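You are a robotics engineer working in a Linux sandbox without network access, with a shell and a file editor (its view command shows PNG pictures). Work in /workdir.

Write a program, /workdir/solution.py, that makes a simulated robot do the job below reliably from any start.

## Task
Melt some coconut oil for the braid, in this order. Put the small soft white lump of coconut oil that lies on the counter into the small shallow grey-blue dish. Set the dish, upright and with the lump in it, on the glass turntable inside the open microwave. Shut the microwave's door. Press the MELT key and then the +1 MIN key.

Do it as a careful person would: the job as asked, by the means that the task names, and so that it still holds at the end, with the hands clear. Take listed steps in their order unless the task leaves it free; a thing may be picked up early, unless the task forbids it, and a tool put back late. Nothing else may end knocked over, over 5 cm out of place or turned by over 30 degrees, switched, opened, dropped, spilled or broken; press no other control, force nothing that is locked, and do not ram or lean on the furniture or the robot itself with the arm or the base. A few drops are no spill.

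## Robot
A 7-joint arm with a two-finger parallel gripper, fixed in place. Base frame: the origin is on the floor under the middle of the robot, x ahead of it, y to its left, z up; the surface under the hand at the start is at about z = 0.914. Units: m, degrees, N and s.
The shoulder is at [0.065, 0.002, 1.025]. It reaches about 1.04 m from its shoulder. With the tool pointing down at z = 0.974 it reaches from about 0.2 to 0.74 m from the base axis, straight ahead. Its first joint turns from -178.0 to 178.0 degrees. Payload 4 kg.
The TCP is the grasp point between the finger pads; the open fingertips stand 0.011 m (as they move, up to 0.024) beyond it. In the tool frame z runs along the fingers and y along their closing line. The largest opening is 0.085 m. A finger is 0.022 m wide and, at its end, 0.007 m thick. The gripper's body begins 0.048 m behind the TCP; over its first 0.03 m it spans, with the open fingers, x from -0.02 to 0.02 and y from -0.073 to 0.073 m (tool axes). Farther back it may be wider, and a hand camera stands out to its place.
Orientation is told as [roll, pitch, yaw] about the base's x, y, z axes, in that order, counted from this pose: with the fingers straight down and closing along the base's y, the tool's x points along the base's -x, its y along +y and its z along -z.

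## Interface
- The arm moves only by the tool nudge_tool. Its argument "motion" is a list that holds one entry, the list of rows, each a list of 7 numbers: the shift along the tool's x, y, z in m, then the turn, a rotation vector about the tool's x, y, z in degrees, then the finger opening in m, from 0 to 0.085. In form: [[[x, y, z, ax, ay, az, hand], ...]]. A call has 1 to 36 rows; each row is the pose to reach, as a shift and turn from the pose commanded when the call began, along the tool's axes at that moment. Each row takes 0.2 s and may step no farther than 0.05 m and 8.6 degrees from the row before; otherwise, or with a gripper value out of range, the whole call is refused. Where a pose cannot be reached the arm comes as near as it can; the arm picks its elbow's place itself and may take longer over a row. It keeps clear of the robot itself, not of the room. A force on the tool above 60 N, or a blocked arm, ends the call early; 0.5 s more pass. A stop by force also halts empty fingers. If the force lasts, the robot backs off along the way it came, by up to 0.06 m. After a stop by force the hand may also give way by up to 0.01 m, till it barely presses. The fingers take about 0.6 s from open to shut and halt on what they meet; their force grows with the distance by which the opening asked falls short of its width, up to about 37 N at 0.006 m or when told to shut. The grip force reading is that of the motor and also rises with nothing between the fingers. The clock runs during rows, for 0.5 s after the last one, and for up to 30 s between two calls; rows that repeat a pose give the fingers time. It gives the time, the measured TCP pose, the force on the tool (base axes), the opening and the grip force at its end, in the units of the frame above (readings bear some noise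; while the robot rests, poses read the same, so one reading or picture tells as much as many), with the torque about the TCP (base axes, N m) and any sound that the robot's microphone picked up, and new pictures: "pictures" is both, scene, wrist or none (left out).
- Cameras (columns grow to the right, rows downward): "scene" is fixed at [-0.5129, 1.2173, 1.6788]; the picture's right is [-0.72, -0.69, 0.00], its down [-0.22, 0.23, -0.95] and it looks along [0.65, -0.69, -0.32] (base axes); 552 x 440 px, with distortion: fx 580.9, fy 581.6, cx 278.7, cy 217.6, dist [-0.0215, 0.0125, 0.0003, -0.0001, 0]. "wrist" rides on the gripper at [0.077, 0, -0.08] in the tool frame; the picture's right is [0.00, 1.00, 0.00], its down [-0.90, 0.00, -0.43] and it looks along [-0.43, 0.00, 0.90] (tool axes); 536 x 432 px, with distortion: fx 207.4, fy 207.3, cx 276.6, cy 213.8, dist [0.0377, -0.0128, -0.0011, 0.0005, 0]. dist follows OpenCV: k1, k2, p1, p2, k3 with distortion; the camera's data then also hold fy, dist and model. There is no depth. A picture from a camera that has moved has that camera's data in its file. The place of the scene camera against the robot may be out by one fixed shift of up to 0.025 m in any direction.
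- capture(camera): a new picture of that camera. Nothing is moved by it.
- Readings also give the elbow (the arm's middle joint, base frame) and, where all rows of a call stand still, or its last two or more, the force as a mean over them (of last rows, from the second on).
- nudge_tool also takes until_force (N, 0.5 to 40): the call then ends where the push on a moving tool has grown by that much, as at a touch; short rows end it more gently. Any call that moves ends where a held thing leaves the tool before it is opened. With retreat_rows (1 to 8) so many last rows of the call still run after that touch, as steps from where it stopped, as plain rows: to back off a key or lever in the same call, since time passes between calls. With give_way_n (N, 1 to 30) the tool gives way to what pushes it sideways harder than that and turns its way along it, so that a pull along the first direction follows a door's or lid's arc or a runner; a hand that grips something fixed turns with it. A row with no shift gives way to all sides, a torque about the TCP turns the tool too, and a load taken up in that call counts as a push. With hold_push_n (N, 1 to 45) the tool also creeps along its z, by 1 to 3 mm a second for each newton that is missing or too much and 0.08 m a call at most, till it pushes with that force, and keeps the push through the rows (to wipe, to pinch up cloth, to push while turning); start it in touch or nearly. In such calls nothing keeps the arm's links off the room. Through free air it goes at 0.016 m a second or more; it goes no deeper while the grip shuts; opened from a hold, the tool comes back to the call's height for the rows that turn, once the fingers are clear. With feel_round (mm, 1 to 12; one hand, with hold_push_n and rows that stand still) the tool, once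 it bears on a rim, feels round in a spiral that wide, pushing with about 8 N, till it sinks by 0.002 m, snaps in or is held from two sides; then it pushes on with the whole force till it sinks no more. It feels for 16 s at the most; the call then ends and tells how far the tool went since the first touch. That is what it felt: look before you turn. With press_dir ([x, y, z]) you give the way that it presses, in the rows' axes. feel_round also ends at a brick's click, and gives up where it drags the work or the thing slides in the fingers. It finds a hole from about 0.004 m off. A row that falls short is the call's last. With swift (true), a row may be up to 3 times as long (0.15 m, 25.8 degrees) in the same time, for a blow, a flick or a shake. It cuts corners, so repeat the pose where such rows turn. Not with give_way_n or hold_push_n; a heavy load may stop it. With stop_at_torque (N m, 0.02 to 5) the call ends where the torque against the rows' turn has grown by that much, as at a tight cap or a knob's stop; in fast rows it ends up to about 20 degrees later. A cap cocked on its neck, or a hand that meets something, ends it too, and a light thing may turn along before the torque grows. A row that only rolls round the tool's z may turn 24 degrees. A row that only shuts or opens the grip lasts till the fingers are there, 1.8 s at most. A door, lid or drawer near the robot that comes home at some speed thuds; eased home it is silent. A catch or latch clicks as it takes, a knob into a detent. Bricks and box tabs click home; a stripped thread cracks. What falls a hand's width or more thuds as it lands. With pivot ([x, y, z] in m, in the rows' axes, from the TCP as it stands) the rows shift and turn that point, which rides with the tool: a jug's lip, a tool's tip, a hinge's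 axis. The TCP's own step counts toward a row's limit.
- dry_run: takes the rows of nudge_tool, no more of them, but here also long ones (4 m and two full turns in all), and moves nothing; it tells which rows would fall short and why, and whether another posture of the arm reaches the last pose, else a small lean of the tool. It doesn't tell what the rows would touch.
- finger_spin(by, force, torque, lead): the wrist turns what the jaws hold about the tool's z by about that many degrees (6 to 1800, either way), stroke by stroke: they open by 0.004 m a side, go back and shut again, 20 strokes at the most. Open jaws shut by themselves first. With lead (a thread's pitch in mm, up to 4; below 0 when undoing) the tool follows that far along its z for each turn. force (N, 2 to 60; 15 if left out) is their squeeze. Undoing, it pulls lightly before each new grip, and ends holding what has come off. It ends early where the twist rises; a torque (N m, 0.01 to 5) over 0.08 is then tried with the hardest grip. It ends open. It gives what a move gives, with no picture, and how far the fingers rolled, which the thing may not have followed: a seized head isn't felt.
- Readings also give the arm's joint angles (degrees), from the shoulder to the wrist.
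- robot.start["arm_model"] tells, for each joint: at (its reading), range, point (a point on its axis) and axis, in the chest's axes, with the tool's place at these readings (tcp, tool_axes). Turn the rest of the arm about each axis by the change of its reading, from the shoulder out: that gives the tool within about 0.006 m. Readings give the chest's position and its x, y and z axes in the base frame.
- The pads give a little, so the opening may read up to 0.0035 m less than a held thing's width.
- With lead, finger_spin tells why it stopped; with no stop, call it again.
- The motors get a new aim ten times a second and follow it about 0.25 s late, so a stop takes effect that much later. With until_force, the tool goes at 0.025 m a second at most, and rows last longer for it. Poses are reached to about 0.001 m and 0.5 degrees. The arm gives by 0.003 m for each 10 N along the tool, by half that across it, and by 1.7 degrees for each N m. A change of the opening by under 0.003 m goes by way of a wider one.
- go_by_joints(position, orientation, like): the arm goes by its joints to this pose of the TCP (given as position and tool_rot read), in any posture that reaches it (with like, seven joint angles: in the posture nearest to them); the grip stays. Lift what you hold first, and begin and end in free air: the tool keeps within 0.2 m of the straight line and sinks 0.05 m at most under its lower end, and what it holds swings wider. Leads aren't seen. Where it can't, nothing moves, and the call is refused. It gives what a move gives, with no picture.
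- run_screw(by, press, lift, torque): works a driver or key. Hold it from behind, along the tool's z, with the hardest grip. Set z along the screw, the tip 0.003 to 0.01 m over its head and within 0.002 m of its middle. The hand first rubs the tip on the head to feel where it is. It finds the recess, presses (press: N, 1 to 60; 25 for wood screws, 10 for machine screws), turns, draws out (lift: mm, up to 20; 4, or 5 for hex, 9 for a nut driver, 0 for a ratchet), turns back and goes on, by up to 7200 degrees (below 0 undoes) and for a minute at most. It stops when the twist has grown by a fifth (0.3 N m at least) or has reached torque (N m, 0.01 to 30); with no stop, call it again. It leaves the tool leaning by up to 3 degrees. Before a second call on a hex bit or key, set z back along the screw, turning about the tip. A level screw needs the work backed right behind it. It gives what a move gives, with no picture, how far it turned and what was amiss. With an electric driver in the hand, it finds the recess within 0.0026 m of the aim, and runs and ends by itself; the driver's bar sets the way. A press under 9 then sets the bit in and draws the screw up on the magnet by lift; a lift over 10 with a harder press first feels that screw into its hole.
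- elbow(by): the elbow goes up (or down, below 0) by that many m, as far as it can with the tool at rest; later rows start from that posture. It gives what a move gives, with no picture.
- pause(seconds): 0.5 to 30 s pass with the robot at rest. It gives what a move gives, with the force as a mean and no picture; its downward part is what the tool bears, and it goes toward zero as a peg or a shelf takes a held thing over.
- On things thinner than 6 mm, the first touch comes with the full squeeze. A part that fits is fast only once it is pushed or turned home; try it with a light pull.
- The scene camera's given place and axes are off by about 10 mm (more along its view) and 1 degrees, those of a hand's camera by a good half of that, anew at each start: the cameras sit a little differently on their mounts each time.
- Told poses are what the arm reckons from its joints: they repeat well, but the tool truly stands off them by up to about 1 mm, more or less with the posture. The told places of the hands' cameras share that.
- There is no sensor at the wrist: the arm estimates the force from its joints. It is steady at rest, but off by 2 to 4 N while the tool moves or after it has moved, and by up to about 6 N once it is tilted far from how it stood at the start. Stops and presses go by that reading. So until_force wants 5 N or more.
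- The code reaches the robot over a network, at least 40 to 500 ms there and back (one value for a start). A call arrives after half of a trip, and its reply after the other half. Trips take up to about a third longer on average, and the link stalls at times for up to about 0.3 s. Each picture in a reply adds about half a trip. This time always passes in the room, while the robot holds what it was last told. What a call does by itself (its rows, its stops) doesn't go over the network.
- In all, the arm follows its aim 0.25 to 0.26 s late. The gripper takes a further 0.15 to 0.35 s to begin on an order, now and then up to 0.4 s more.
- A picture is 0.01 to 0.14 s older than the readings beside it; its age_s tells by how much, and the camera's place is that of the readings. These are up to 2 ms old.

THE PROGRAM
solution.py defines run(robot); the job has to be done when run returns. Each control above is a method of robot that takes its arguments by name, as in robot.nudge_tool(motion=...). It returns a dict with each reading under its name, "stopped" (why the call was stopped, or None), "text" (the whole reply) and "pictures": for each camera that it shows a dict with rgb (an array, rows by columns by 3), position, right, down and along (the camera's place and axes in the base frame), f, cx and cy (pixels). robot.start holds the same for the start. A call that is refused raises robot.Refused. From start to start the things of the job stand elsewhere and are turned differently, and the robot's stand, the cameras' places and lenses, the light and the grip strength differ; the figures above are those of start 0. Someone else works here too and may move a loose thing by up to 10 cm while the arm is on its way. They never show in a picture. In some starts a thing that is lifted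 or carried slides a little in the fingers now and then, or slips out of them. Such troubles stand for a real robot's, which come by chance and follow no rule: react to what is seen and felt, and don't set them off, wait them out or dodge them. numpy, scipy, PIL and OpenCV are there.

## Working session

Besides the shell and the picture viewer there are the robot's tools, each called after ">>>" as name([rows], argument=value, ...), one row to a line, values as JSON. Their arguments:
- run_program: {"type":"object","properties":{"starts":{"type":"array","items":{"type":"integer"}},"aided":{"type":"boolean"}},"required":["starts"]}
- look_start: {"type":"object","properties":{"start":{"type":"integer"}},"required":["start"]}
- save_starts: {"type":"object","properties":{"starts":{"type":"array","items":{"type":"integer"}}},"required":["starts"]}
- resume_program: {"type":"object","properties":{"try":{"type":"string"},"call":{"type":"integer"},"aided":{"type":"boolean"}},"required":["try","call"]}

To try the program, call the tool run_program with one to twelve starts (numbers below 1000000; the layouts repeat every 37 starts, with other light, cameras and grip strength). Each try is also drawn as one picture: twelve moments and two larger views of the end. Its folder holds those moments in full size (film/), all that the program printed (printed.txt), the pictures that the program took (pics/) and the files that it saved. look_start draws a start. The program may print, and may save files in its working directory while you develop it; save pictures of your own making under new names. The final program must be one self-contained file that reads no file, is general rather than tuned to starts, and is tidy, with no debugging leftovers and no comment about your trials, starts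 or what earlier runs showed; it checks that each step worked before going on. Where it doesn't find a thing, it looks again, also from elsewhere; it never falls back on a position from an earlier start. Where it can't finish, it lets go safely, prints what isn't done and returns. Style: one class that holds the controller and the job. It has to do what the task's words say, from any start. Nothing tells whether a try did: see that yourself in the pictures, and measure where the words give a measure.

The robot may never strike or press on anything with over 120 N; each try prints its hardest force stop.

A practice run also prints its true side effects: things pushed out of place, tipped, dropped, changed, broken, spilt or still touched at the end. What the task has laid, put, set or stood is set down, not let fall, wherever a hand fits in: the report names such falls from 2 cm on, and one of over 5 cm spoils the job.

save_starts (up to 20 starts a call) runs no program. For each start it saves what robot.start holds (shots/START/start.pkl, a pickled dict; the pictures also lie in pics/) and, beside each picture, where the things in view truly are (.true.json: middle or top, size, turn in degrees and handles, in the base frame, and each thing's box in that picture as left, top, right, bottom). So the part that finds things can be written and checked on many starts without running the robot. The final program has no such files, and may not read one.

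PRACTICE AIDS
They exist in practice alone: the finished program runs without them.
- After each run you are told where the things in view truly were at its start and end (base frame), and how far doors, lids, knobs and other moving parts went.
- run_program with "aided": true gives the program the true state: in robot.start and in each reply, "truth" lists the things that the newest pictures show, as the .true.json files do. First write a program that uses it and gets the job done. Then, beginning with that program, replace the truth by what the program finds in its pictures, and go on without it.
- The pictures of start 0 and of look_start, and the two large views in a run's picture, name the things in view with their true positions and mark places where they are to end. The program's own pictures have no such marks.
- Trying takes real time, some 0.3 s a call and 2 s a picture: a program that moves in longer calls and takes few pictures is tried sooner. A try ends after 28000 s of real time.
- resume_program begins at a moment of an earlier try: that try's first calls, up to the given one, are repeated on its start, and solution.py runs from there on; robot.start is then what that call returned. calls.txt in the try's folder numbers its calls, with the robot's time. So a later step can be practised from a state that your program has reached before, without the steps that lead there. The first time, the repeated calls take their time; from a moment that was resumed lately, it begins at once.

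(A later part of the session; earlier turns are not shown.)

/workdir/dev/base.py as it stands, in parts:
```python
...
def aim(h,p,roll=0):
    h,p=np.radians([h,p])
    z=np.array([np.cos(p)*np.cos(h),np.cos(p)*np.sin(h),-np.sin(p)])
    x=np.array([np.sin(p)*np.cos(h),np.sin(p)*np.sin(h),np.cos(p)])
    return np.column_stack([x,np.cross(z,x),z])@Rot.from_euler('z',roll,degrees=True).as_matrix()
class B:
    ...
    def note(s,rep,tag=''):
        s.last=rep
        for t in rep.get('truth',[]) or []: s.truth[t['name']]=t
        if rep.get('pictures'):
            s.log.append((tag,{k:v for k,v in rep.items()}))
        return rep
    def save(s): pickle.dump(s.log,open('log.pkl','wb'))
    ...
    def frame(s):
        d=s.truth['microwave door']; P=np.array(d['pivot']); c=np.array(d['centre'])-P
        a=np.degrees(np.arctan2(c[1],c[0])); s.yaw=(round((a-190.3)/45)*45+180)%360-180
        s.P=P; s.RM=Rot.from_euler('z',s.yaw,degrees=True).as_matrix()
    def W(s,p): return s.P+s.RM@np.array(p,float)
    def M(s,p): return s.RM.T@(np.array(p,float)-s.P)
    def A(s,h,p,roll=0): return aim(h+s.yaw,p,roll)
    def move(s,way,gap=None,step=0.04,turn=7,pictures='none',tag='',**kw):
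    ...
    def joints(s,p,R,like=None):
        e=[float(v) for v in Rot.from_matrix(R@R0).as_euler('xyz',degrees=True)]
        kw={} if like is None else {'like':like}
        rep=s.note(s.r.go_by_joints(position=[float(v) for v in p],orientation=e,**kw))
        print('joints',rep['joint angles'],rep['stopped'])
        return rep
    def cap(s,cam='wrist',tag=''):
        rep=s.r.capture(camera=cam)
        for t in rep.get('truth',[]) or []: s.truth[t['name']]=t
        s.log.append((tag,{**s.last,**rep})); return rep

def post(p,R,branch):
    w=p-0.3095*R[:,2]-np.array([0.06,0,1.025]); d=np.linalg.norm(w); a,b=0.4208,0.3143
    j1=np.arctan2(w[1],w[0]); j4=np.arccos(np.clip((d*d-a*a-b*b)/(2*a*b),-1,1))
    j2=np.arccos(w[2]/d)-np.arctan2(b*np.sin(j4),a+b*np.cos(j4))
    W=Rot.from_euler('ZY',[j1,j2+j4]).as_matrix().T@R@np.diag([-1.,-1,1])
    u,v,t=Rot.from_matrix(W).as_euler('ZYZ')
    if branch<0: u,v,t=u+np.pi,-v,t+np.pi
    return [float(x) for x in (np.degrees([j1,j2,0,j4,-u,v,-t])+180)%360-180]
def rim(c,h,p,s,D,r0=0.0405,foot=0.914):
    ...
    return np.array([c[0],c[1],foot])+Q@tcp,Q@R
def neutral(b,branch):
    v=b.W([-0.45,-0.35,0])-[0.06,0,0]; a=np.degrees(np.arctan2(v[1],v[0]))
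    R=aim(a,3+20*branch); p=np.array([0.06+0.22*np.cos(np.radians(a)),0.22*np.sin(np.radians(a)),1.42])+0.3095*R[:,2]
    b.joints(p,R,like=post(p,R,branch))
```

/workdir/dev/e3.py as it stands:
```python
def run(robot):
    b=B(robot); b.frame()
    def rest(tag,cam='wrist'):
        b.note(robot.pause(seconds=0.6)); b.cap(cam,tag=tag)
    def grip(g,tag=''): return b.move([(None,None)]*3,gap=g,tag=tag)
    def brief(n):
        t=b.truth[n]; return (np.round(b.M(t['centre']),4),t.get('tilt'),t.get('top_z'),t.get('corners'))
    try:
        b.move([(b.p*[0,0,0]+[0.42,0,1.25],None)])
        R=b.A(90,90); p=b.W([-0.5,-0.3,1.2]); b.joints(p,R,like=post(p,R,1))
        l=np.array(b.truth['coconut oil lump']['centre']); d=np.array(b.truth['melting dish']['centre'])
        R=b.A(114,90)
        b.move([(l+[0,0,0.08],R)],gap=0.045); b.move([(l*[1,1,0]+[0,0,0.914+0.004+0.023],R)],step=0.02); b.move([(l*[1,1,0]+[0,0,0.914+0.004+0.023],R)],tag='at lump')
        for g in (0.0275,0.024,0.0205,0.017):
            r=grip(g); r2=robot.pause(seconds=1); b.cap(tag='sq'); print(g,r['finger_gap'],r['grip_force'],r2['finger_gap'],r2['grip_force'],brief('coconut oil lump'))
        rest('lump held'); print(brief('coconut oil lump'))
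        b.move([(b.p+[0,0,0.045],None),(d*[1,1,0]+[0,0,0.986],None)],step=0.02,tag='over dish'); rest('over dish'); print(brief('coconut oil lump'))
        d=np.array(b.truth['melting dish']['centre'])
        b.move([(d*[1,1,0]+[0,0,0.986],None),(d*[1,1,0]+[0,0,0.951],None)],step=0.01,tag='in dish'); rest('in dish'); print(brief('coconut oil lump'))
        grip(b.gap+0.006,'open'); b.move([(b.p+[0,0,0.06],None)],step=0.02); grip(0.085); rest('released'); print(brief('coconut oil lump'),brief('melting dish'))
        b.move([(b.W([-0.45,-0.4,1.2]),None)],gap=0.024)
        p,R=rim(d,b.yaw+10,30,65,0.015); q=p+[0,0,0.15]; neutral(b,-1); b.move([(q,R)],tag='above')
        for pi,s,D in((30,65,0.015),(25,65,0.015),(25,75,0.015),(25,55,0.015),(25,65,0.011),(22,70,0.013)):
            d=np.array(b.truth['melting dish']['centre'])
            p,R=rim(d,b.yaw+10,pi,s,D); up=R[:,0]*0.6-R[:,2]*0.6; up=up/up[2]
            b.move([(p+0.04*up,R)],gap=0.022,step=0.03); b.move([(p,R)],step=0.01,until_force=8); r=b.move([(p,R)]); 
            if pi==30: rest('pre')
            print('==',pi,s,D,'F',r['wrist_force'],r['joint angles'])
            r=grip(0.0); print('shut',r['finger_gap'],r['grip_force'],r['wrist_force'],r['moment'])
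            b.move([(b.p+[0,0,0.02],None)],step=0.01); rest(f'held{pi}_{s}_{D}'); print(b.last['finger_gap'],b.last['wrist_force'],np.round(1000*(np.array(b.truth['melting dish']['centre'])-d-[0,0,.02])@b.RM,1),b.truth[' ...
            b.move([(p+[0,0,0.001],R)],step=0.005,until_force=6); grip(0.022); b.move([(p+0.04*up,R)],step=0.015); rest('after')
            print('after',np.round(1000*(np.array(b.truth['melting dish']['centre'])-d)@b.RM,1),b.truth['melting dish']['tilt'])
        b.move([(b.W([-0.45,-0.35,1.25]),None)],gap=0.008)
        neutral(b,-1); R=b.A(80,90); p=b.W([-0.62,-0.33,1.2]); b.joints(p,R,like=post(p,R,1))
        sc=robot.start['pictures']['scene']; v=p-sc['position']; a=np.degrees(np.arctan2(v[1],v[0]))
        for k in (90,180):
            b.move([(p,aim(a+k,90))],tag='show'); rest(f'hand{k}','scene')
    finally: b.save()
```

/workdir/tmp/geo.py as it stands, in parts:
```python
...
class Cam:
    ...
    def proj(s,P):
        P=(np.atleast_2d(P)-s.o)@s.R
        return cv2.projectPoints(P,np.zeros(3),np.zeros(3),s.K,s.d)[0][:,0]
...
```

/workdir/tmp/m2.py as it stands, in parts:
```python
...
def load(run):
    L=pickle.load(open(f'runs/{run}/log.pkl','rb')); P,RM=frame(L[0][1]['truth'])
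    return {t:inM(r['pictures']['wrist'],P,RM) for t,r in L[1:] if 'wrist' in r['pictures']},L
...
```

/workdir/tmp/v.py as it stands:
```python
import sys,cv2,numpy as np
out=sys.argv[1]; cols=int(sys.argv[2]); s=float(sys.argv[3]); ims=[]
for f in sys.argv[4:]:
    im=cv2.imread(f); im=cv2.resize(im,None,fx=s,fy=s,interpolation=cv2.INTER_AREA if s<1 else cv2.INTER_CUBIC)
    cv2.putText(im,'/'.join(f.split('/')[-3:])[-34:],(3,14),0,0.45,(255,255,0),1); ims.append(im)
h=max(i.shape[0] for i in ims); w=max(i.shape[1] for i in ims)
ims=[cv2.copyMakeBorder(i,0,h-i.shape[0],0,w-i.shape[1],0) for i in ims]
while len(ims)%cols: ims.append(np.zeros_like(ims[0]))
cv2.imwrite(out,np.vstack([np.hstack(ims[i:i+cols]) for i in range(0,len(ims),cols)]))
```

```bash
cd /workdir; tail -3 runs/006_start17/calls.txt; head -5 runs/006_start17/printed.txt | cut -c1-250; python3 - <<'E'
s=open('/workdir/dev/e3.py').read()
i=s.index("        b.move([(b.p*[0,0,0]"); j=s.index("        p,R=rim(d,b.yaw+10,30,65,0.015)")
s=s[:i]+"        d=np.array(b.truth['melting dish']['centre'])\n"+s[j:]
s=s.replace("b=B(robot); b.frame()","b=B(robot); b.cap('scene'); b.frame()")
s=s.replace("neutral(b,-1); b.move([(q,R)]","neutral(b,1,True); neutral(b,-1); b.move([(q,R)]")
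s=s.replace("neutral(b,-1); R=b.A(80,90); p=b.W([-0.62,-0.33,1.2]); b.joints(p,R,like=post(p,R,1))","neutral(b,-1,True); neutral(b,1); R=b.A(80,90); p=b.W([-0.62,-0.33,1.2]); b.move([(p,R)])")
open('/workdir/dev/e4.py','w').write(s)
s=open('/workdir/dev/base.py').read()
s=s.replace("def neutral(b,branch):","def neutral(b,branch,rows=False):").replace("    b.joints(p,R,like=post(p,R,branch))","    print('like',np.round(post(p,R,branch)))\n    if rows: b.move([(p,R)],tag='neutral')\n    b.joints(p,R,like=post(p,R,branch))")
open('/workdir/dev/base.py','w').write(s)
E
cat dev/base.py dev/e4.py > solution.py
```

```text
29 47.3 s pause
30 47.5 s capture
31 49.6 s nudge_tool
joints [27.9, 21.0, -3.3, 52.0, 1.2, 107.2, 14.3] None
at lump t 15.6 M [-0.5585 -0.3278  0.9412] err 1.0 0.3 J [30.8, 20.5, -7.8, 102.2, 3.3, 57.3, 29.2] F [1.2, 0.1, 1.8] gap 0.0451 0.1 
0.0275 0.0273 0.5 0.0273 0.0 (array([-0.5593, -0.3274,  0.922 ]), None, 0.93, [[0.394, 0.23, 0.924], [0.405, 0.257, 0.92], [0.384, 0.265, 0.924], [0.374, 0.237, 0.924]])
0.024 0.0249 1.6 0.0249 1.8 (array([-0.5586, -0.3267,  0.922 ]), None, 0.93, [[0.395, 0.229, 0.924], [0.405, 0.257, 0.92], [0.385, 0.265, 0.92], [0.374, 0.237, 0.92]])
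0.0205 0.0211 3.9 0.0211 3.7 (array([-0.5586, -0.3267,  0.923 ]), None, 0.931, [[0.394, 0.229, 0.924], [0.405, 0.258, 0.924], [0.385, 0.265, 0.924], [0.375, 0.236, 0.924]])
```

>>> resume_program(try="006_start17", call=31, aided=true)

```text
start 17: the program crashed; ended at 175 s after 84 calls; force stops 0; side effects: none; picture: runs/007_start17/film.png
truly, at the start (base frame, m): coconut oil lump middle [0.389, 0.247, 0.922]; melting dish middle [0.481, 0.058, 0.929], turned 47.0 degrees; plate glass top [1.007, -0.16, 0.96], turned -135.0 degrees; microwave door middle [0.87, 0.184, 1.055], turned to 80.0 degrees (shut 0.0, open 100.0); one minute key middle [0.707, -0.209, 1.05], slid to -0.0 (shut 0.0, open 0.002); pizza key middle [0.707, -0.209, 1.092], slid to -0.0 (shut 0.0, open 0.002); mug middle [0.55, 0.317, 0.961], turned 15.0 degrees; potato key middle [0.722, -0.194, 1.092], slid to -0.0 (shut 0.0, open 0.002); plate key middle [0.722, -0.194, 1.078], slid to -0.0 (shut 0.0, open 0.002); soften key middle [0.722, -0.194, 1.064], slid to -0.0 (shut 0.0, open 0.002); thirty second key middle [0.722, -0.194, 1.05], slid to -0.0 (shut 0.0, open 0.002); ten second key middle [0.737, -0.179, 1.05], slid to -0.0 (shut 0.0, open 0.002); start key middle [0.707, -0.209, 0.985], slid to -0.0 (shut 0.0, open 0.002); eight key middle [0.722, -0.194, 1.0], slid to -0.0 (shut 0.0, open 0.002); four key middle [0.737, -0.179, 1.016], slid to -0.0 (shut 0.0, open 0.002); zero key middle [0.722, -0.194, 0.985], slid to -0.0 (shut 0.0, open 0.002)
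truly, at the end (base frame, m): coconut oil lump middle [0.502, 0.059, 0.931]; melting dish middle [0.506, 0.063, 0.929], turned 33.0 degrees; plate glass top [1.007, -0.16, 0.96], turned -135.0 degrees; microwave door middle [0.87, 0.184, 1.055], turned to 80.0 degrees (shut 0.0, open 100.0); mug middle [0.55, 0.317, 0.961], turned 15.0 degrees; coconut oil lid middle [0.32, 0.532, 0.991], turned -45.0 degrees; oil dish middle [0.426, 0.441, 0.937], turned -135.0 degrees; coconut oil jar middle [0.32, 0.532, 0.954], turned -45.0 degrees; oil brush middle [0.557, 0.437, 0.918], turned -132.0 degrees; teaspoon middle [0.296, 0.6, 0.921], turned -131.0 degrees
truly, parts that move: microwave door turns from 0 (shut) to 100 (open) degrees: 80 at the start, 80 to 80 on the way, 80 at the end; one minute key slides from 0 (shut) to 2 (open) mm: -0 at the start, -0 to -0 on the way, -0 at the end; pizza key slides from 0 (shut) to 2 (open) mm: -0 at the start, -0 to -0 on the way, -0 at the end; potato key slides from 0 (shut) to 2 (open) mm: -0 at the start, -0 to -0 on the way, -0 at the end; plate key slides from 0 (shut) to 2 (open) mm: -0 at the start, -0 to -0 on the way, -0 at the end; soften key slides from 0 (shut) to 2 (open) mm: -0 at the start, -0 to -0 on the way, -0 at the end; thirty second key slides from 0 (shut) to 2 (open) mm: -0 at the start, -0 to -0 on the way, -0 at the end; ten second key slides from 0 (shut) to 2 (open) mm: -0 at the start, -0 to -0 on the way, -0 at the end
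like [ 21. -13.   0. 106.   0.  20.  -0.]
neutral t 53.0 M [-0.4137 -0.272   1.299 ] err 2.3 0.6 J [5.2, -12.8, -11.3, 105.2, -15.9, 21.1, 14.1] F [-1.3, 3.1, 2.4] gap 0.024 0.0 
joints [20.9, -13.0, -0.4, 105.8, -0.2, 20.1, 0.2] None
like [ 21. -13.   0. 106.  -0. -20.   0.]
joints [22.2, -13.0, 0.6, 105.6, -0.5, -19.5, 0.8] None
above t 62.8 M [-0.3727 -0.4381  1.1005] err 0.7 0.4 J [39.0, 0.1, -10.1, 127.1, -111.7, -67.6, 29.4] F [-1.4, 1.7, 3.0] gap 0.024 0.1 
== 30 65 0.015 F [0.1, 3.0, 2.9] [44.2, 24.0, -6.2, 141.3, -92.8, -62.1, -12.3]
shut 0.0048 24.9 [0.1, 2.3, 3.4] [-0.4, 0.29, -0.03]
0.0048 [-0.8, 3.0, 1.4] [1.4 2.8 6. ] 12
after [2.8 5.7 0. ] 0
== 25 65 0.015 F [-1.0, 1.2, 3.2] [46.3, 29.7, -5.3, 141.8, -89.7, -67.2, -18.2]
shut 0.0055 26.0 [-1.3, 0.5, 2.7] [-0.46, 0.15, 0.28]
0.0055 [-0.6, 1.2, 2.8] [2.1 2.1 5. ] 10
after [2.1 3.5 0. ] 0
== 25 75 0.015 F [-0.2, 1.9, 3.3] [45.5, 29.9, -4.3, 141.0, -88.4, -66.6, -6.6]
shut 0.0059 26.5 [0.0, 2.2, 5.0] [-0.33, 0.25, 0.08]
0.0055 [0.9, 1.4, 1.7] [ 1.4  0.  -0. ] 2
after [ 2.1 -0.7  0. ] 0
== 25 55 0.015 F [0.5, 3.6, 3.7] [46.4, 29.7, -5.4, 141.9, -89.1, -67.3, -30.2]
shut 0.0048 25.2 [0.9, 3.5, 3.9] [-0.35, 0.39, -0.16]
0.0048 [0.3, 2.2, 1.7] [ 2.1  4.9 12. ] 22
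after [4.2 8.5 0. ] 0
== 25 65 0.011 F [0.4, 2.5, 3.8] [45.3, 29.1, -4.5, 140.1, -88.8, -66.4, -16.0]
shut 0.004 24.2 [0.5, 2.2, 4.1] [-0.42, 0.35, -0.09]
0.004 [-1.2, 1.4, 1.5] [-0.   1.4  5. ] 7
after [-0.   2.8  0. ] 0
== 22 70 0.013 F [-1.6, 1.8, 5.1] [46.3, 32.8, -3.3, 140.0, -87.0, -68.9, -13.9]
shut 0.0053 25.9 [-0.8, 0.8, 4.7] [-0.22, 0.32, 0.29]
0.0053 [-1.7, 1.4, 3.3] [0. 0. 4.] 7
after [2.8 1.4 0. ] 0
like [ 21. -13.   0. 106.  -0. -20.   0.]
neutral t 166.0 M [-0.4115 -0.262   1.5101] err 0.6 0.3 J [71.4, -18.2, 33.8, 106.8, -32.3, -25.5, 44.9] F [-0.2, 5.7, 3.5] gap 0.0079 0.1 
joints [22.2, -12.9, 0.8, 105.8, 0.7, -20.1, -0.5] None
like [ 21. -13.   0. 106.   0.  20.  -0.]
joints [21.5, -13.0, 0.2, 106.0, -0.6, 19.8, 1.0] None
Traceback (most recent call last):
  File "solution.py", line 107, in run
    sc=robot.start['pictures']['scene']; v=p-sc['position']; a=np.degrees(np.arctan2(v[1],v[0]))
       ~~~~~~~~~~~~~~~~~~~~~~~^^^^^^^^^
KeyError: 'scene'
```

```bash
cd /workdir; F=($(ls runs/007_start17/pics/*wrist.png)); echo ${#F[@]}; python3 tmp/v.py tmp/a.png 3 1 ${F[@]: -13:1} ${F[@]: -8:1} ${F[@]: -7:1} runs/007_start17/film/0[7-9]*.png; ls runs/007_start17/film
```

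```text
13
00_0s.png
01_17s.png
02_36s.png
03_46s.png
04_63s.png
05_74s.png
06_93s.png
07_106s.png
08_125s.png
09_140s.png
10_166s.png
11_175s.png
```

View /workdir/tmp/a.png

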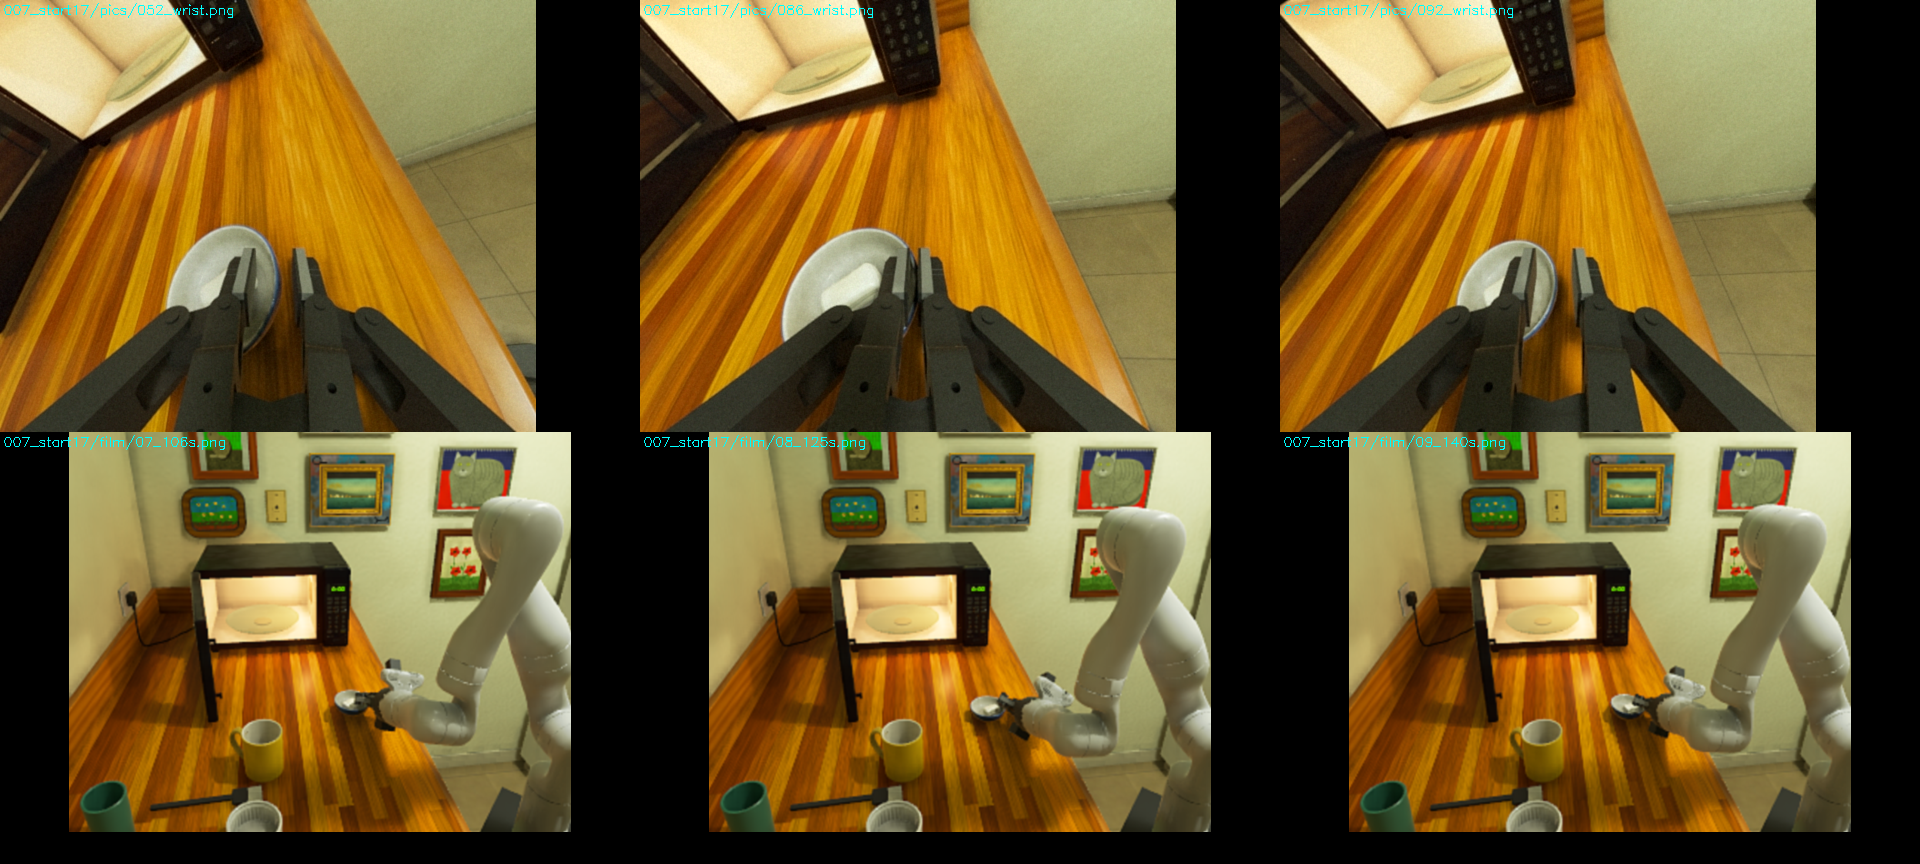

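```bash
cd /workdir; cat > dev/e5.py <<'E'
def doorpose(b,th,h,p,back=0.0,z=1.12):
    t=np.radians(th); u=np.array([-np.sin(t),-np.cos(t),0]); n=np.array([-np.cos(t),np.sin(t),0])
    R=aim(h,p); psi=np.radians(h-90+th); f=np.array([np.cos(np.radians(h)),np.sin(np.radians(h)),0])
    C=0.362*u+0.011*n+[0,0,z]
    K=C+0.022*f if psi>0 else C-(0.022+0.02*min(1,-psi))*u
    K=K+back*n
    return b.W(K-R@[0.011,0.007,0.024]),b.RM@R
def run(robot):
    b=B(robot); sc=b.cap('scene')['pictures']['scene']; b.frame()
    def rest(tag,cam='wrist'):
        b.note(robot.pause(seconds=0.6)); b.cap(cam,tag=tag)
    def keys(): return {k:v['now'] for k,v in b.truth.items() if 'key' in k and abs(v['now'])>1e-4}
    try:
        p=b.W([-0.62,-0.33,1.2]); v=p-sc['position']; a=np.degrees(np.arctan2(v[1],v[0])); b.gap=0.005
        for k in (90,180):
            b.move([(p,aim(a+k,90))],tag='show'); rest(f'hand{k}','scene')
        b.move([(p,b.A(80,90))]); neutral(b,1,True); neutral(b,-1)
        p,R=doorpose(b,80,35,15,0.015); b.move([(p-0.06*R[:,2]+[0,0,0.1],R),(p-0.06*R[:,2],R)],gap=0.0,tag='pre'); rest('pre')
        b.move([(p,R)],step=0.015,tag='hook'); rest('hook')
        for lo,hi in((80,60),(60,30),(30,8)):
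            way=[doorpose(b,t,15+20*t/80,15) for t in np.arange(lo,hi-.1,-2)]
            r=b.move(way,step=0.02,tag=f'door{hi}'); rest(f'door{hi}'); print(b.truth['microwave door']['now'])
        r=b.move([doorpose(b,t,15,15) for t in (6,4,2,0)],step=0.004,until_force=25,tag='home'); print(r['text'][:100],[ (k,r[k]) for k in r if 'sound' in k or 'hear' in k]); rest('home'); print(b.truth['microwave door']['now'],b.last['wrist_force'])
        r=b.move([doorpose(b,0,15,15,-0.008)],step=0.002,until_force=20,tag='home2'); print(r['text'][:100],[ (k,r[k]) for k in r if 'sound' in k or 'hear' in k]); rest('home2'); print(b.truth['microwave door']['now'],b.last['wrist_force'])
        b.move([doorpose(b,0,15,15,0.08)]); rest('shut'); print(b.truth['microwave door']['now'])
        R=aim(0,30); tip=R@[0.011,0,0.024]
        def lookkeys(tag): b.move([(b.W([-0.085,-0.42,1.055]),b.A(0,10))]); rest(tag)
        lookkeys('panel')
        for z in (1.064,1.050):
            k=np.array([-0.0137,-0.4245,z])
            b.move([(b.W(k-tip-[0.012,0,0]),b.RM@R)]); b.move([(b.W(k-tip-[0.012,0,0]),b.RM@R)],tag='prekey'); rest('prekey')
            r=b.move([(b.W(k-tip+[0.008,0,0]),b.RM@R)],step=0.002,until_force=6,tag='key'); print(r['text'][:300]); print('tip',b.M(b.p)+tip); rest('pressed'); print(keys(),b.last['wrist_force'])
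            r=b.move([(b.W(k-tip-[0.02,0,0]),b.RM@R)],step=0.01); print([ (k,r[k]) for k in r if 'sound' in k or 'hear' in k])
            lookkeys('after'); rest('after2')
    finally: b.save()
E
cat dev/base.py dev/e5.py > solution.py
```

```text
(no output)
```

>>> resume_program(try="007_start17", call=84, aided=true)

```text
start 17: the program ran to its end; ended at 221 s after 64 calls; force stops 0; side effects: none; picture: runs/008_start17/film.png
truly, at the start (base frame, m): coconut oil lump middle [0.389, 0.247, 0.922]; melting dish middle [0.481, 0.058, 0.929], turned 47.0 degrees; plate glass top [1.007, -0.16, 0.96], turned -135.0 degrees; microwave door middle [0.87, 0.184, 1.055], turned to 80.0 degrees (shut 0.0, open 100.0); one minute key middle [0.707, -0.209, 1.05], slid to -0.0 (shut 0.0, open 0.002); pizza key middle [0.707, -0.209, 1.092], slid to -0.0 (shut 0.0, open 0.002); mug middle [0.55, 0.317, 0.961], turned 15.0 degrees; potato key middle [0.722, -0.194, 1.092], slid to -0.0 (shut 0.0, open 0.002); plate key middle [0.722, -0.194, 1.078], slid to -0.0 (shut 0.0, open 0.002); soften key middle [0.722, -0.194, 1.064], slid to -0.0 (shut 0.0, open 0.002); thirty second key middle [0.722, -0.194, 1.05], slid to -0.0 (shut 0.0, open 0.002); ten second key middle [0.737, -0.179, 1.05], slid to -0.0 (shut 0.0, open 0.002); start key middle [0.707, -0.209, 0.985], slid to -0.0 (shut 0.0, open 0.002); eight key middle [0.722, -0.194, 1.0], slid to -0.0 (shut 0.0, open 0.002); four key middle [0.737, -0.179, 1.016], slid to -0.0 (shut 0.0, open 0.002); zero key middle [0.722, -0.194, 0.985], slid to -0.0 (shut 0.0, open 0.002)
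truly, at the end (base frame, m): coconut oil lump middle [0.496, 0.056, 0.931]; melting dish middle [0.501, 0.062, 0.929], turned 35.0 degrees; microwave door middle [0.892, -0.043, 1.055], turned to -0.0 degrees (shut 0.0, open 100.0); melt key middle [0.707, -0.209, 1.064], slid to -0.0 (shut 0.0, open 0.002); one minute key middle [0.707, -0.209, 1.05], slid to -0.0 (shut 0.0, open 0.002); thirty second key middle [0.722, -0.194, 1.05], slid to -0.0 (shut 0.0, open 0.002); soften key middle [0.722, -0.194, 1.064], slid to -0.0 (shut 0.0, open 0.002); veg key middle [0.707, -0.209, 1.078], slid to -0.0 (shut 0.0, open 0.002); three key middle [0.707, -0.209, 1.03], slid to -0.0 (shut 0.0, open 0.002); plate key middle [0.722, -0.194, 1.078], slid to -0.0 (shut 0.0, open 0.002); two key middle [0.722, -0.194, 1.03], slid to -0.0 (shut 0.0, open 0.002); pizza key middle [0.707, -0.209, 1.092], slid to -0.0 (shut 0.0, open 0.002); ten second key middle [0.737, -0.179, 1.05], slid to -0.0 (shut 0.0, open 0.002); reheat key middle [0.737, -0.179, 1.064], slid to -0.0 (shut 0.0, open 0.002); six key middle [0.707, -0.209, 1.016], slid to -0.0 (shut 0.0, open 0.002); potato key middle [0.722, -0.194, 1.092], slid to -0.0 (shut 0.0, open 0.002)
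truly, parts that move: microwave door turns from 0 (shut) to 100 (open) degrees: 80 at the start, -0 to 80 on the way, -0 at the end; one minute key slides from 0 (shut) to 2 (open) mm: -0 at the start, -0 to 1.1 on the way, -0 at the end; pizza key slides from 0 (shut) to 2 (open) mm: -0 at the start, -0 to -0 on the way, -0 at the end; potato key slides from 0 (shut) to 2 (open) mm: -0 at the start, -0 to -0 on the way, -0 at the end; plate key slides from 0 (shut) to 2 (open) mm: -0 at the start, -0 to -0 on the way, -0 at the end; soften key slides from 0 (shut) to 2 (open) mm: -0 at the start, -0 to -0 on the way, -0 at the end; thirty second key slides from 0 (shut) to 2 (open) mm: -0 at the start, -0 to -0 on the way, -0 at the end; ten second key slides from 0 (shut) to 2 (open) mm: -0 at the start, -0 to -0 on the way, -0 at the end
3, 1.6, 3.0] gap 0.0 22.4 
57.6
door30 t 170.5 M [-0.2    -0.2812  1.1149] err 0.8 0.1 J [-6.9, 25.7, -39.2, 114.2, -64.0, -62.9, 49.5] F [-2.0, 2.9, 3.4] gap 0.0 22.3 
29.9
door8 t 175.4 M [-0.0823 -0.3168  1.1155] err 0.5 0.2 J [-15.7, 29.6, -33.7, 105.6, -59.4, -54.2, 52.5] F [-1.7, 3.0, 3.4] gap 0.0 22.4 
8.1
home t 180.2 M [-0.038  -0.3194  1.1161] err 0.8 0.1 J [-17.7, 33.0, -32.9, 99.6, -59.3, -52.3, 55.6] F [-2.4, 3.8, 5.1] gap 0.0 22.3 
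clock: 180.2
position: [0.7633, -0.116, 1.1161]
tool_rot: [0.2, 75.0, 150.1]
wrist_force: [-2.4, 3.8 [('heard', 'click')]
-0.0 [-2.1, 4.2, 5.0]
home2 t 183.6 M [-0.0377 -0.3195  1.1161] err 7.8 0.3 J [-17.9, 33.0, -32.8, 99.8, -58.6, -51.8, 55.2] F [-15.7, 10.2, 5.9] gap 0.0 22.5 
clock: 183.6
position: [0.7634, -0.1163, 1.1161]
tool_rot: [0.2, 75.1, 150.5]
wrist_force: [-15.7, 1 []
-0.0 [-15.8, 10.4, 6.0]
-0.0
prekey t 193.9 M [-0.0517 -0.4256  1.0667] err 1.2 0.3 J [-19.8, 28.0, -29.8, 100.9, -86.7, -51.4, 68.2] F [0.4, 0.7, 2.9] gap 0.0 22.5 
STOP key stopped in row 10: the force on the tool changed by as much as was asked; the commanded pose now lies on the row's line, as far along as the tool got
key t 198.2 M [-0.0387 -0.4248  1.0667] err 6.7 0.3 J [-20.2, 29.0, -29.2, 99.0, -86.7, -50.5, 69.5] F [-2.5, 2.9, 2.7] gap 0.0 18.3 
clock: 198.2
position: [0.6883, -0.19, 1.0667]
tool_rot: [0.5, 60.0, 135.6]
wrist_force: [-2.5, 2.9, 2.7]
moment: [-0.42, 0.0, 0.17]
finger_gap: 0.0
grip_force: 18.3
joint angles: [-20.2, 29.0, -29.2, 99.0, -86.7, -50.5, 69.5]
elbow: [0.2471, -0.0749, 1.3939]
joints allow a turn about the tool's z o
tip [-0.01239413 -0.42475904  1.06422628]
{'melt key': 0.001} [-2.6, 2.9, 2.8]
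[]
prekey t 208.2 M [-0.052  -0.4247  1.0525] err 0.2 0.2 J [-16.8, 28.6, -25.7, 101.9, -85.6, -50.0, 64.7] F [-2.0, 1.6, 3.7] gap 0.0 22.8 
STOP key stopped in row 11: the force on the tool changed by as much as was asked; the commanded pose now lies on the row's line, as far along as the tool got
key t 212.8 M [-0.0385 -0.4241  1.0529] err 6.6 0.2 J [-17.4, 29.5, -25.2, 100.0, -85.7, -49.0, 66.3] F [-3.2, 1.1, 3.5] gap 0.0 18.0 
clock: 212.8
position: [0.6889, -0.1896, 1.0529]
tool_rot: [-0.2, 59.9, 134.7]
wrist_force: [-3.2, 1.1, 3.5]
moment: [-0.14, 0.12, 0.44]
finger_gap: 0.0
grip_force: 18.0
joint angles: [-17.4, 29.5, -25.2, 100.0, -85.7, -49.0, 66.3]
elbow: [0.2541, -0.067, 1.3919]
joints allow a turn about the tool's
tip [-0.01225271 -0.42405194  1.05042628]
{'one minute key': 0.0011} [-3.3, 1.1, 3.5]
[]
```

```bash
cd /workdir; head -12 runs/008_start17/printed.txt | cut -c1-170; python3 - <<'E'
import pickle,cv2,numpy as np
L=pickle.load(open('runs/008_start17/log.pkl','rb'))
print([t for t,r in L]); 
print([(t,r.get('heard')) for t,r in L if r.get('heard')])
ims=[]
for t,r in L:
    if t in('pre','hook','door30','shut','panel','pressed','after','after2'):
        im=cv2.resize(r['pictures']['wrist']['rgb'][...,::-1],None,fx=.7,fy=.7,interpolation=cv2.INTER_AREA); cv2.putText(im,t,(3,14),0,.5,(255,255,0)); ims.append(im)
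ims+= [np.zeros_like(ims[0])]*(-len(ims)%4)
cv2.imwrite('tmp/a.png',np.vstack([np.hstack(ims[i:i+4]) for i in range(0,len(ims),4)]))
E
```

```text
show t 132.0 M [-0.6203 -0.3268  1.1984] err 3.6 0.5 J [34.6, 15.2, -16.5, 61.3, -175.3, -104.3, 165.1] F [2.1, -0.2, 1.7] gap 0.0059 0.0 
show t 136.0 M [-0.6211 -0.3292  1.1967] err 3.6 45.3 J [5.6, 38.8, -100.0, 61.9, -135.7, -117.3, 175.5] F [0.0, -0.9, 0.2] gap 0.0059 0.0 
like [ 21. -13.   0. 106.   0.  20.  -0.]
neutral t 142.6 M [-0.4161 -0.2714  1.2987] err 0.5 0.1 J [-61.6, 33.9, -128.4, 104.5, -98.8, -55.2, 117.8] F [-0.1, 1.9, 0.5] gap 0.0059 0.1 
joints [20.1, -12.9, -0.7, 105.9, -2.3, 19.8, 2.4] None
like [ 21. -13.   0. 106.  -0. -20.   0.]
joints [21.4, -12.9, 0.2, 105.6, 1.1, -19.7, -1.2] None
pre t 156.7 M [-0.4159 -0.0679  1.1306] err 1.0 0.3 J [25.3, 40.2, -41.9, 88.0, -71.6, -77.8, 65.1] F [-1.2, 1.9, 5.9] gap 0.0 22.4 
hook t 160.3 M [-0.3675 -0.0339  1.1149] err 1.1 0.1 J [22.3, 44.8, -40.5, 81.7, -68.4, -72.8, 67.8] F [0.1, 2.5, 3.0] gap 0.0 22.6 
door60 t 164.9 M [-0.3257 -0.1676  1.1161] err 0.6 0.1 J [11.4, 32.7, -42.6, 104.6, -69.9, -74.0, 55.4] F [1.3, 1.6, 3.0] gap 0.0 22.4 
57.6
door30 t 170.5 M [-0.2    -0.2812  1.1149] err 0.8 0.1 J [-6.9, 25.7, -39.2, 114.2, -64.0, -62.9, 49.5] F [-2.0, 2.9, 3.4] gap 0.0 22.3 
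['', 'hand90', 'hand180', 'pre', 'hook', 'door60', 'door30', 'door8', 'home', 'home2', 'shut', 'panel', 'prekey', 'pressed', 'after', 'after2', 'prekey', 'pressed', 'after', 'after2']
[]
```

View /workdir/tmp/a.png

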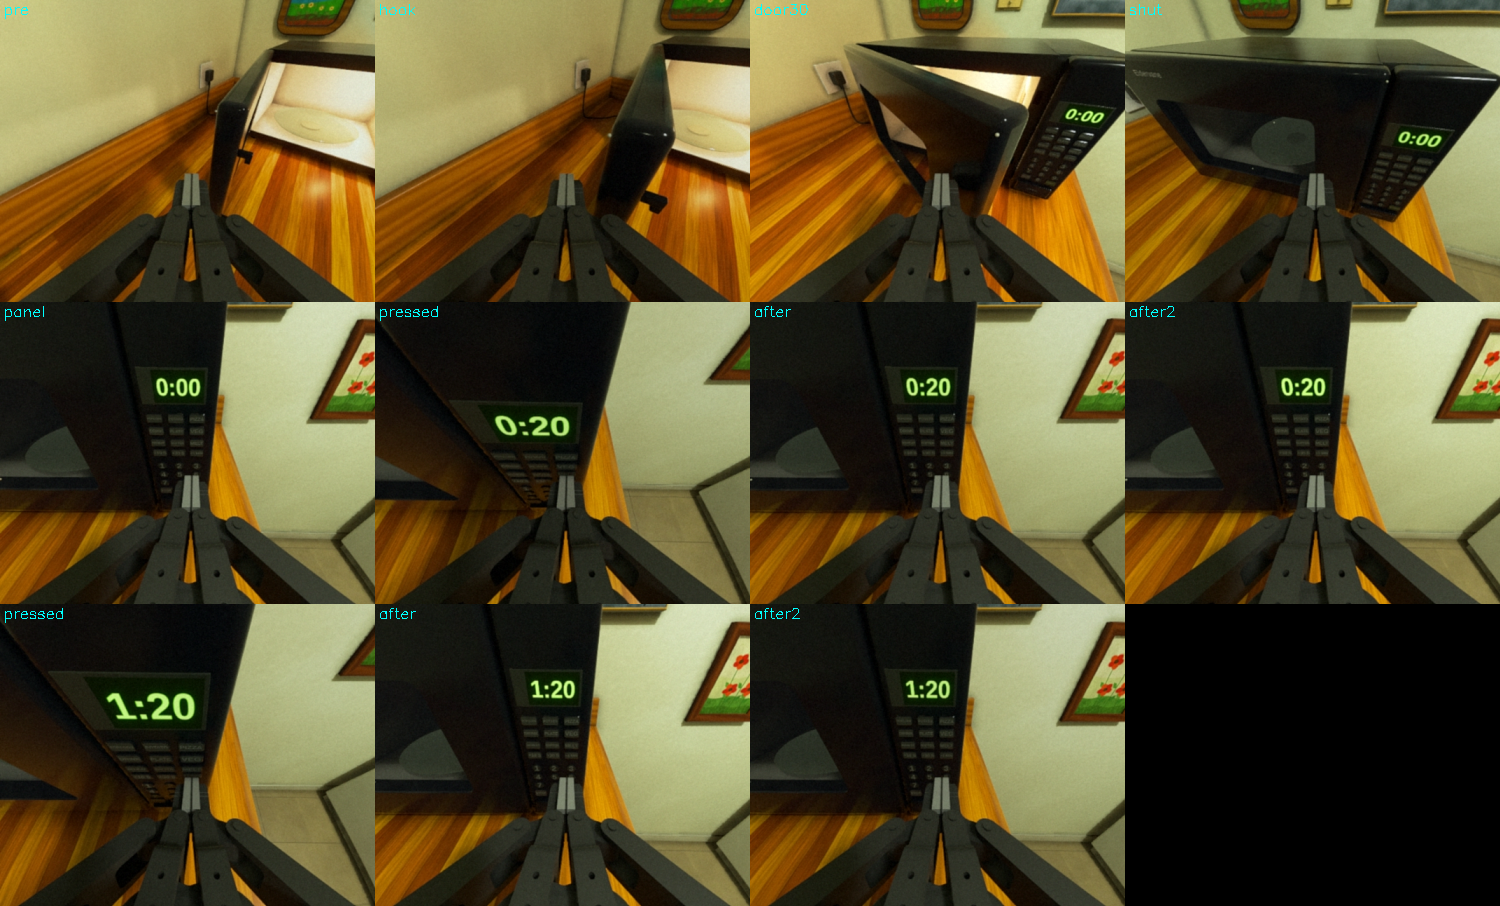

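```bash
cd /workdir; cat > tmp/m4.py <<'E'
import sys; sys.path.insert(0,'tmp')
from geo import *
R0=np.diag([-1.,1,-1])
L=dict(pickle.load(open('runs/008_start17/log.pkl','rb')))
def view(r,ax):
    c=Cam(r['pictures']['scene']); R=Rot.from_euler('xyz',r['tool_rot'],degrees=True).as_matrix()@R0; p=np.array(r['position'])
    print('view dir in tool',R.T@(p-c.o))
    u,v=np.meshgrid(np.arange(560)*.0005-.14,np.arange(640)*.0005-.28); P=p+u[...,None]*R[:,ax]+v[...,None]*R[:,2]
    q=c.proj(P.reshape(-1,3)).reshape(640,560,2).astype(np.float32)
    im=cv2.remap(c.rgb[...,::-1].copy(),q[...,0],q[...,1],cv2.INTER_CUBIC); im=(255*(im/255)**.6).astype(np.uint8)
    for i in range(0,560,40): im[::4,i]=(255,255,0) if i!=280 else (0,0,255)
    for i in range(0,640,40): im[i,::4]=(255,255,0) if i!=560 else (0,0,255)
    return im
cv2.imwrite('tmp/a.png',np.hstack([view(L['hand90'],0),view(pickle.load(open('shots/4/start.pkl','rb')),0),view(pickle.load(open('shots/14/start.pkl','rb')),1)]))
E
python3 tmp/m4.py
```

```text
view dir in tool [0.00911248 0.52933994 0.34066067]
view dir in tool [ 0.04959251 -1.00151575  0.25461383]
view dir in tool [-0.94    0.4774  0.2883]
```

View /workdir/tmp/a.png

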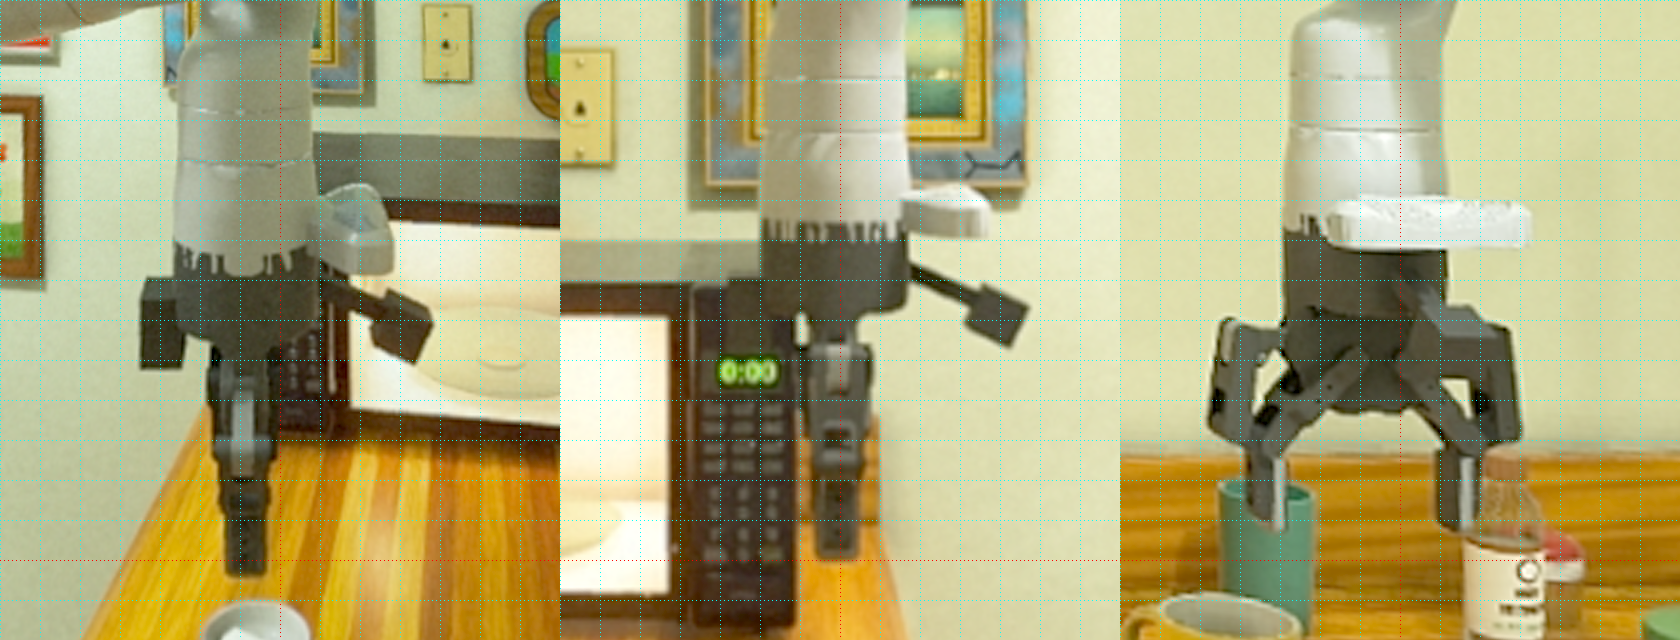

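```bash
cd /workdir; cat > tmp/c1.py <<'E'
import sys,json; sys.path.insert(0,'tmp')
from geo import *
tiles=[]
def pale(rgb):
    f=rgb.astype(np.float32); return f.min(2)/(f.max(2)+25)
for i in range(37):
    d=pickle.load(open(f'shots/{i}/start.pkl','rb')); w=d['pictures']['wrist']
    for t in json.load(open(f'shots/{i}/pics/000_wrist.true.json'))['things']:
        if t['name'] in('melting dish','coconut oil lump') and 'box' in t:
            l,tp,r,b=t['box']; x,y=(l+r)//2,(tp+b)//2
            if 40<x<496 and 40<y<300:
                c=w['rgb'][y-40:y+40,x-40:x+40]; tiles.append(np.hstack([c[...,::-1],cv2.applyColorMap((pale(c)*255).astype(np.uint8),cv2.COLORMAP_TURBO)]))
tiles=tiles[:48]; tiles+=[np.zeros_like(tiles[0])]*(-len(tiles)%8)
A=np.vstack([np.hstack(tiles[i:i+8]) for i in range(0,len(tiles),8)])
L=dict(pickle.load(open('runs/004_start24/log.pkl','rb'))); L3=dict(pickle.load(open('runs/003_start10/log.pkl','rb')));L6=dict(pickle.load(open('runs/006_start17/log.pkl','rb')))
row=[cv2.resize(cv2.applyColorMap((pale(r['pictures']['wrist']['rgb'])*255).astype(np.uint8),cv2.COLORMAP_TURBO),(426,344)) for r in(L['r'],L3['first'],L6['released'])]
row=np.hstack(row); row=cv2.copyMakeBorder(row,0,0,0,1280-row.shape[1],0)
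cv2.imwrite('tmp/a.png',np.vstack([A,row,cv2.resize(cv2.applyColorMap(np.arange(256,dtype=np.uint8)[None],cv2.COLORMAP_TURBO),(1280,12))]))
E
python3 tmp/c1.py
```

```text
(no output)
```

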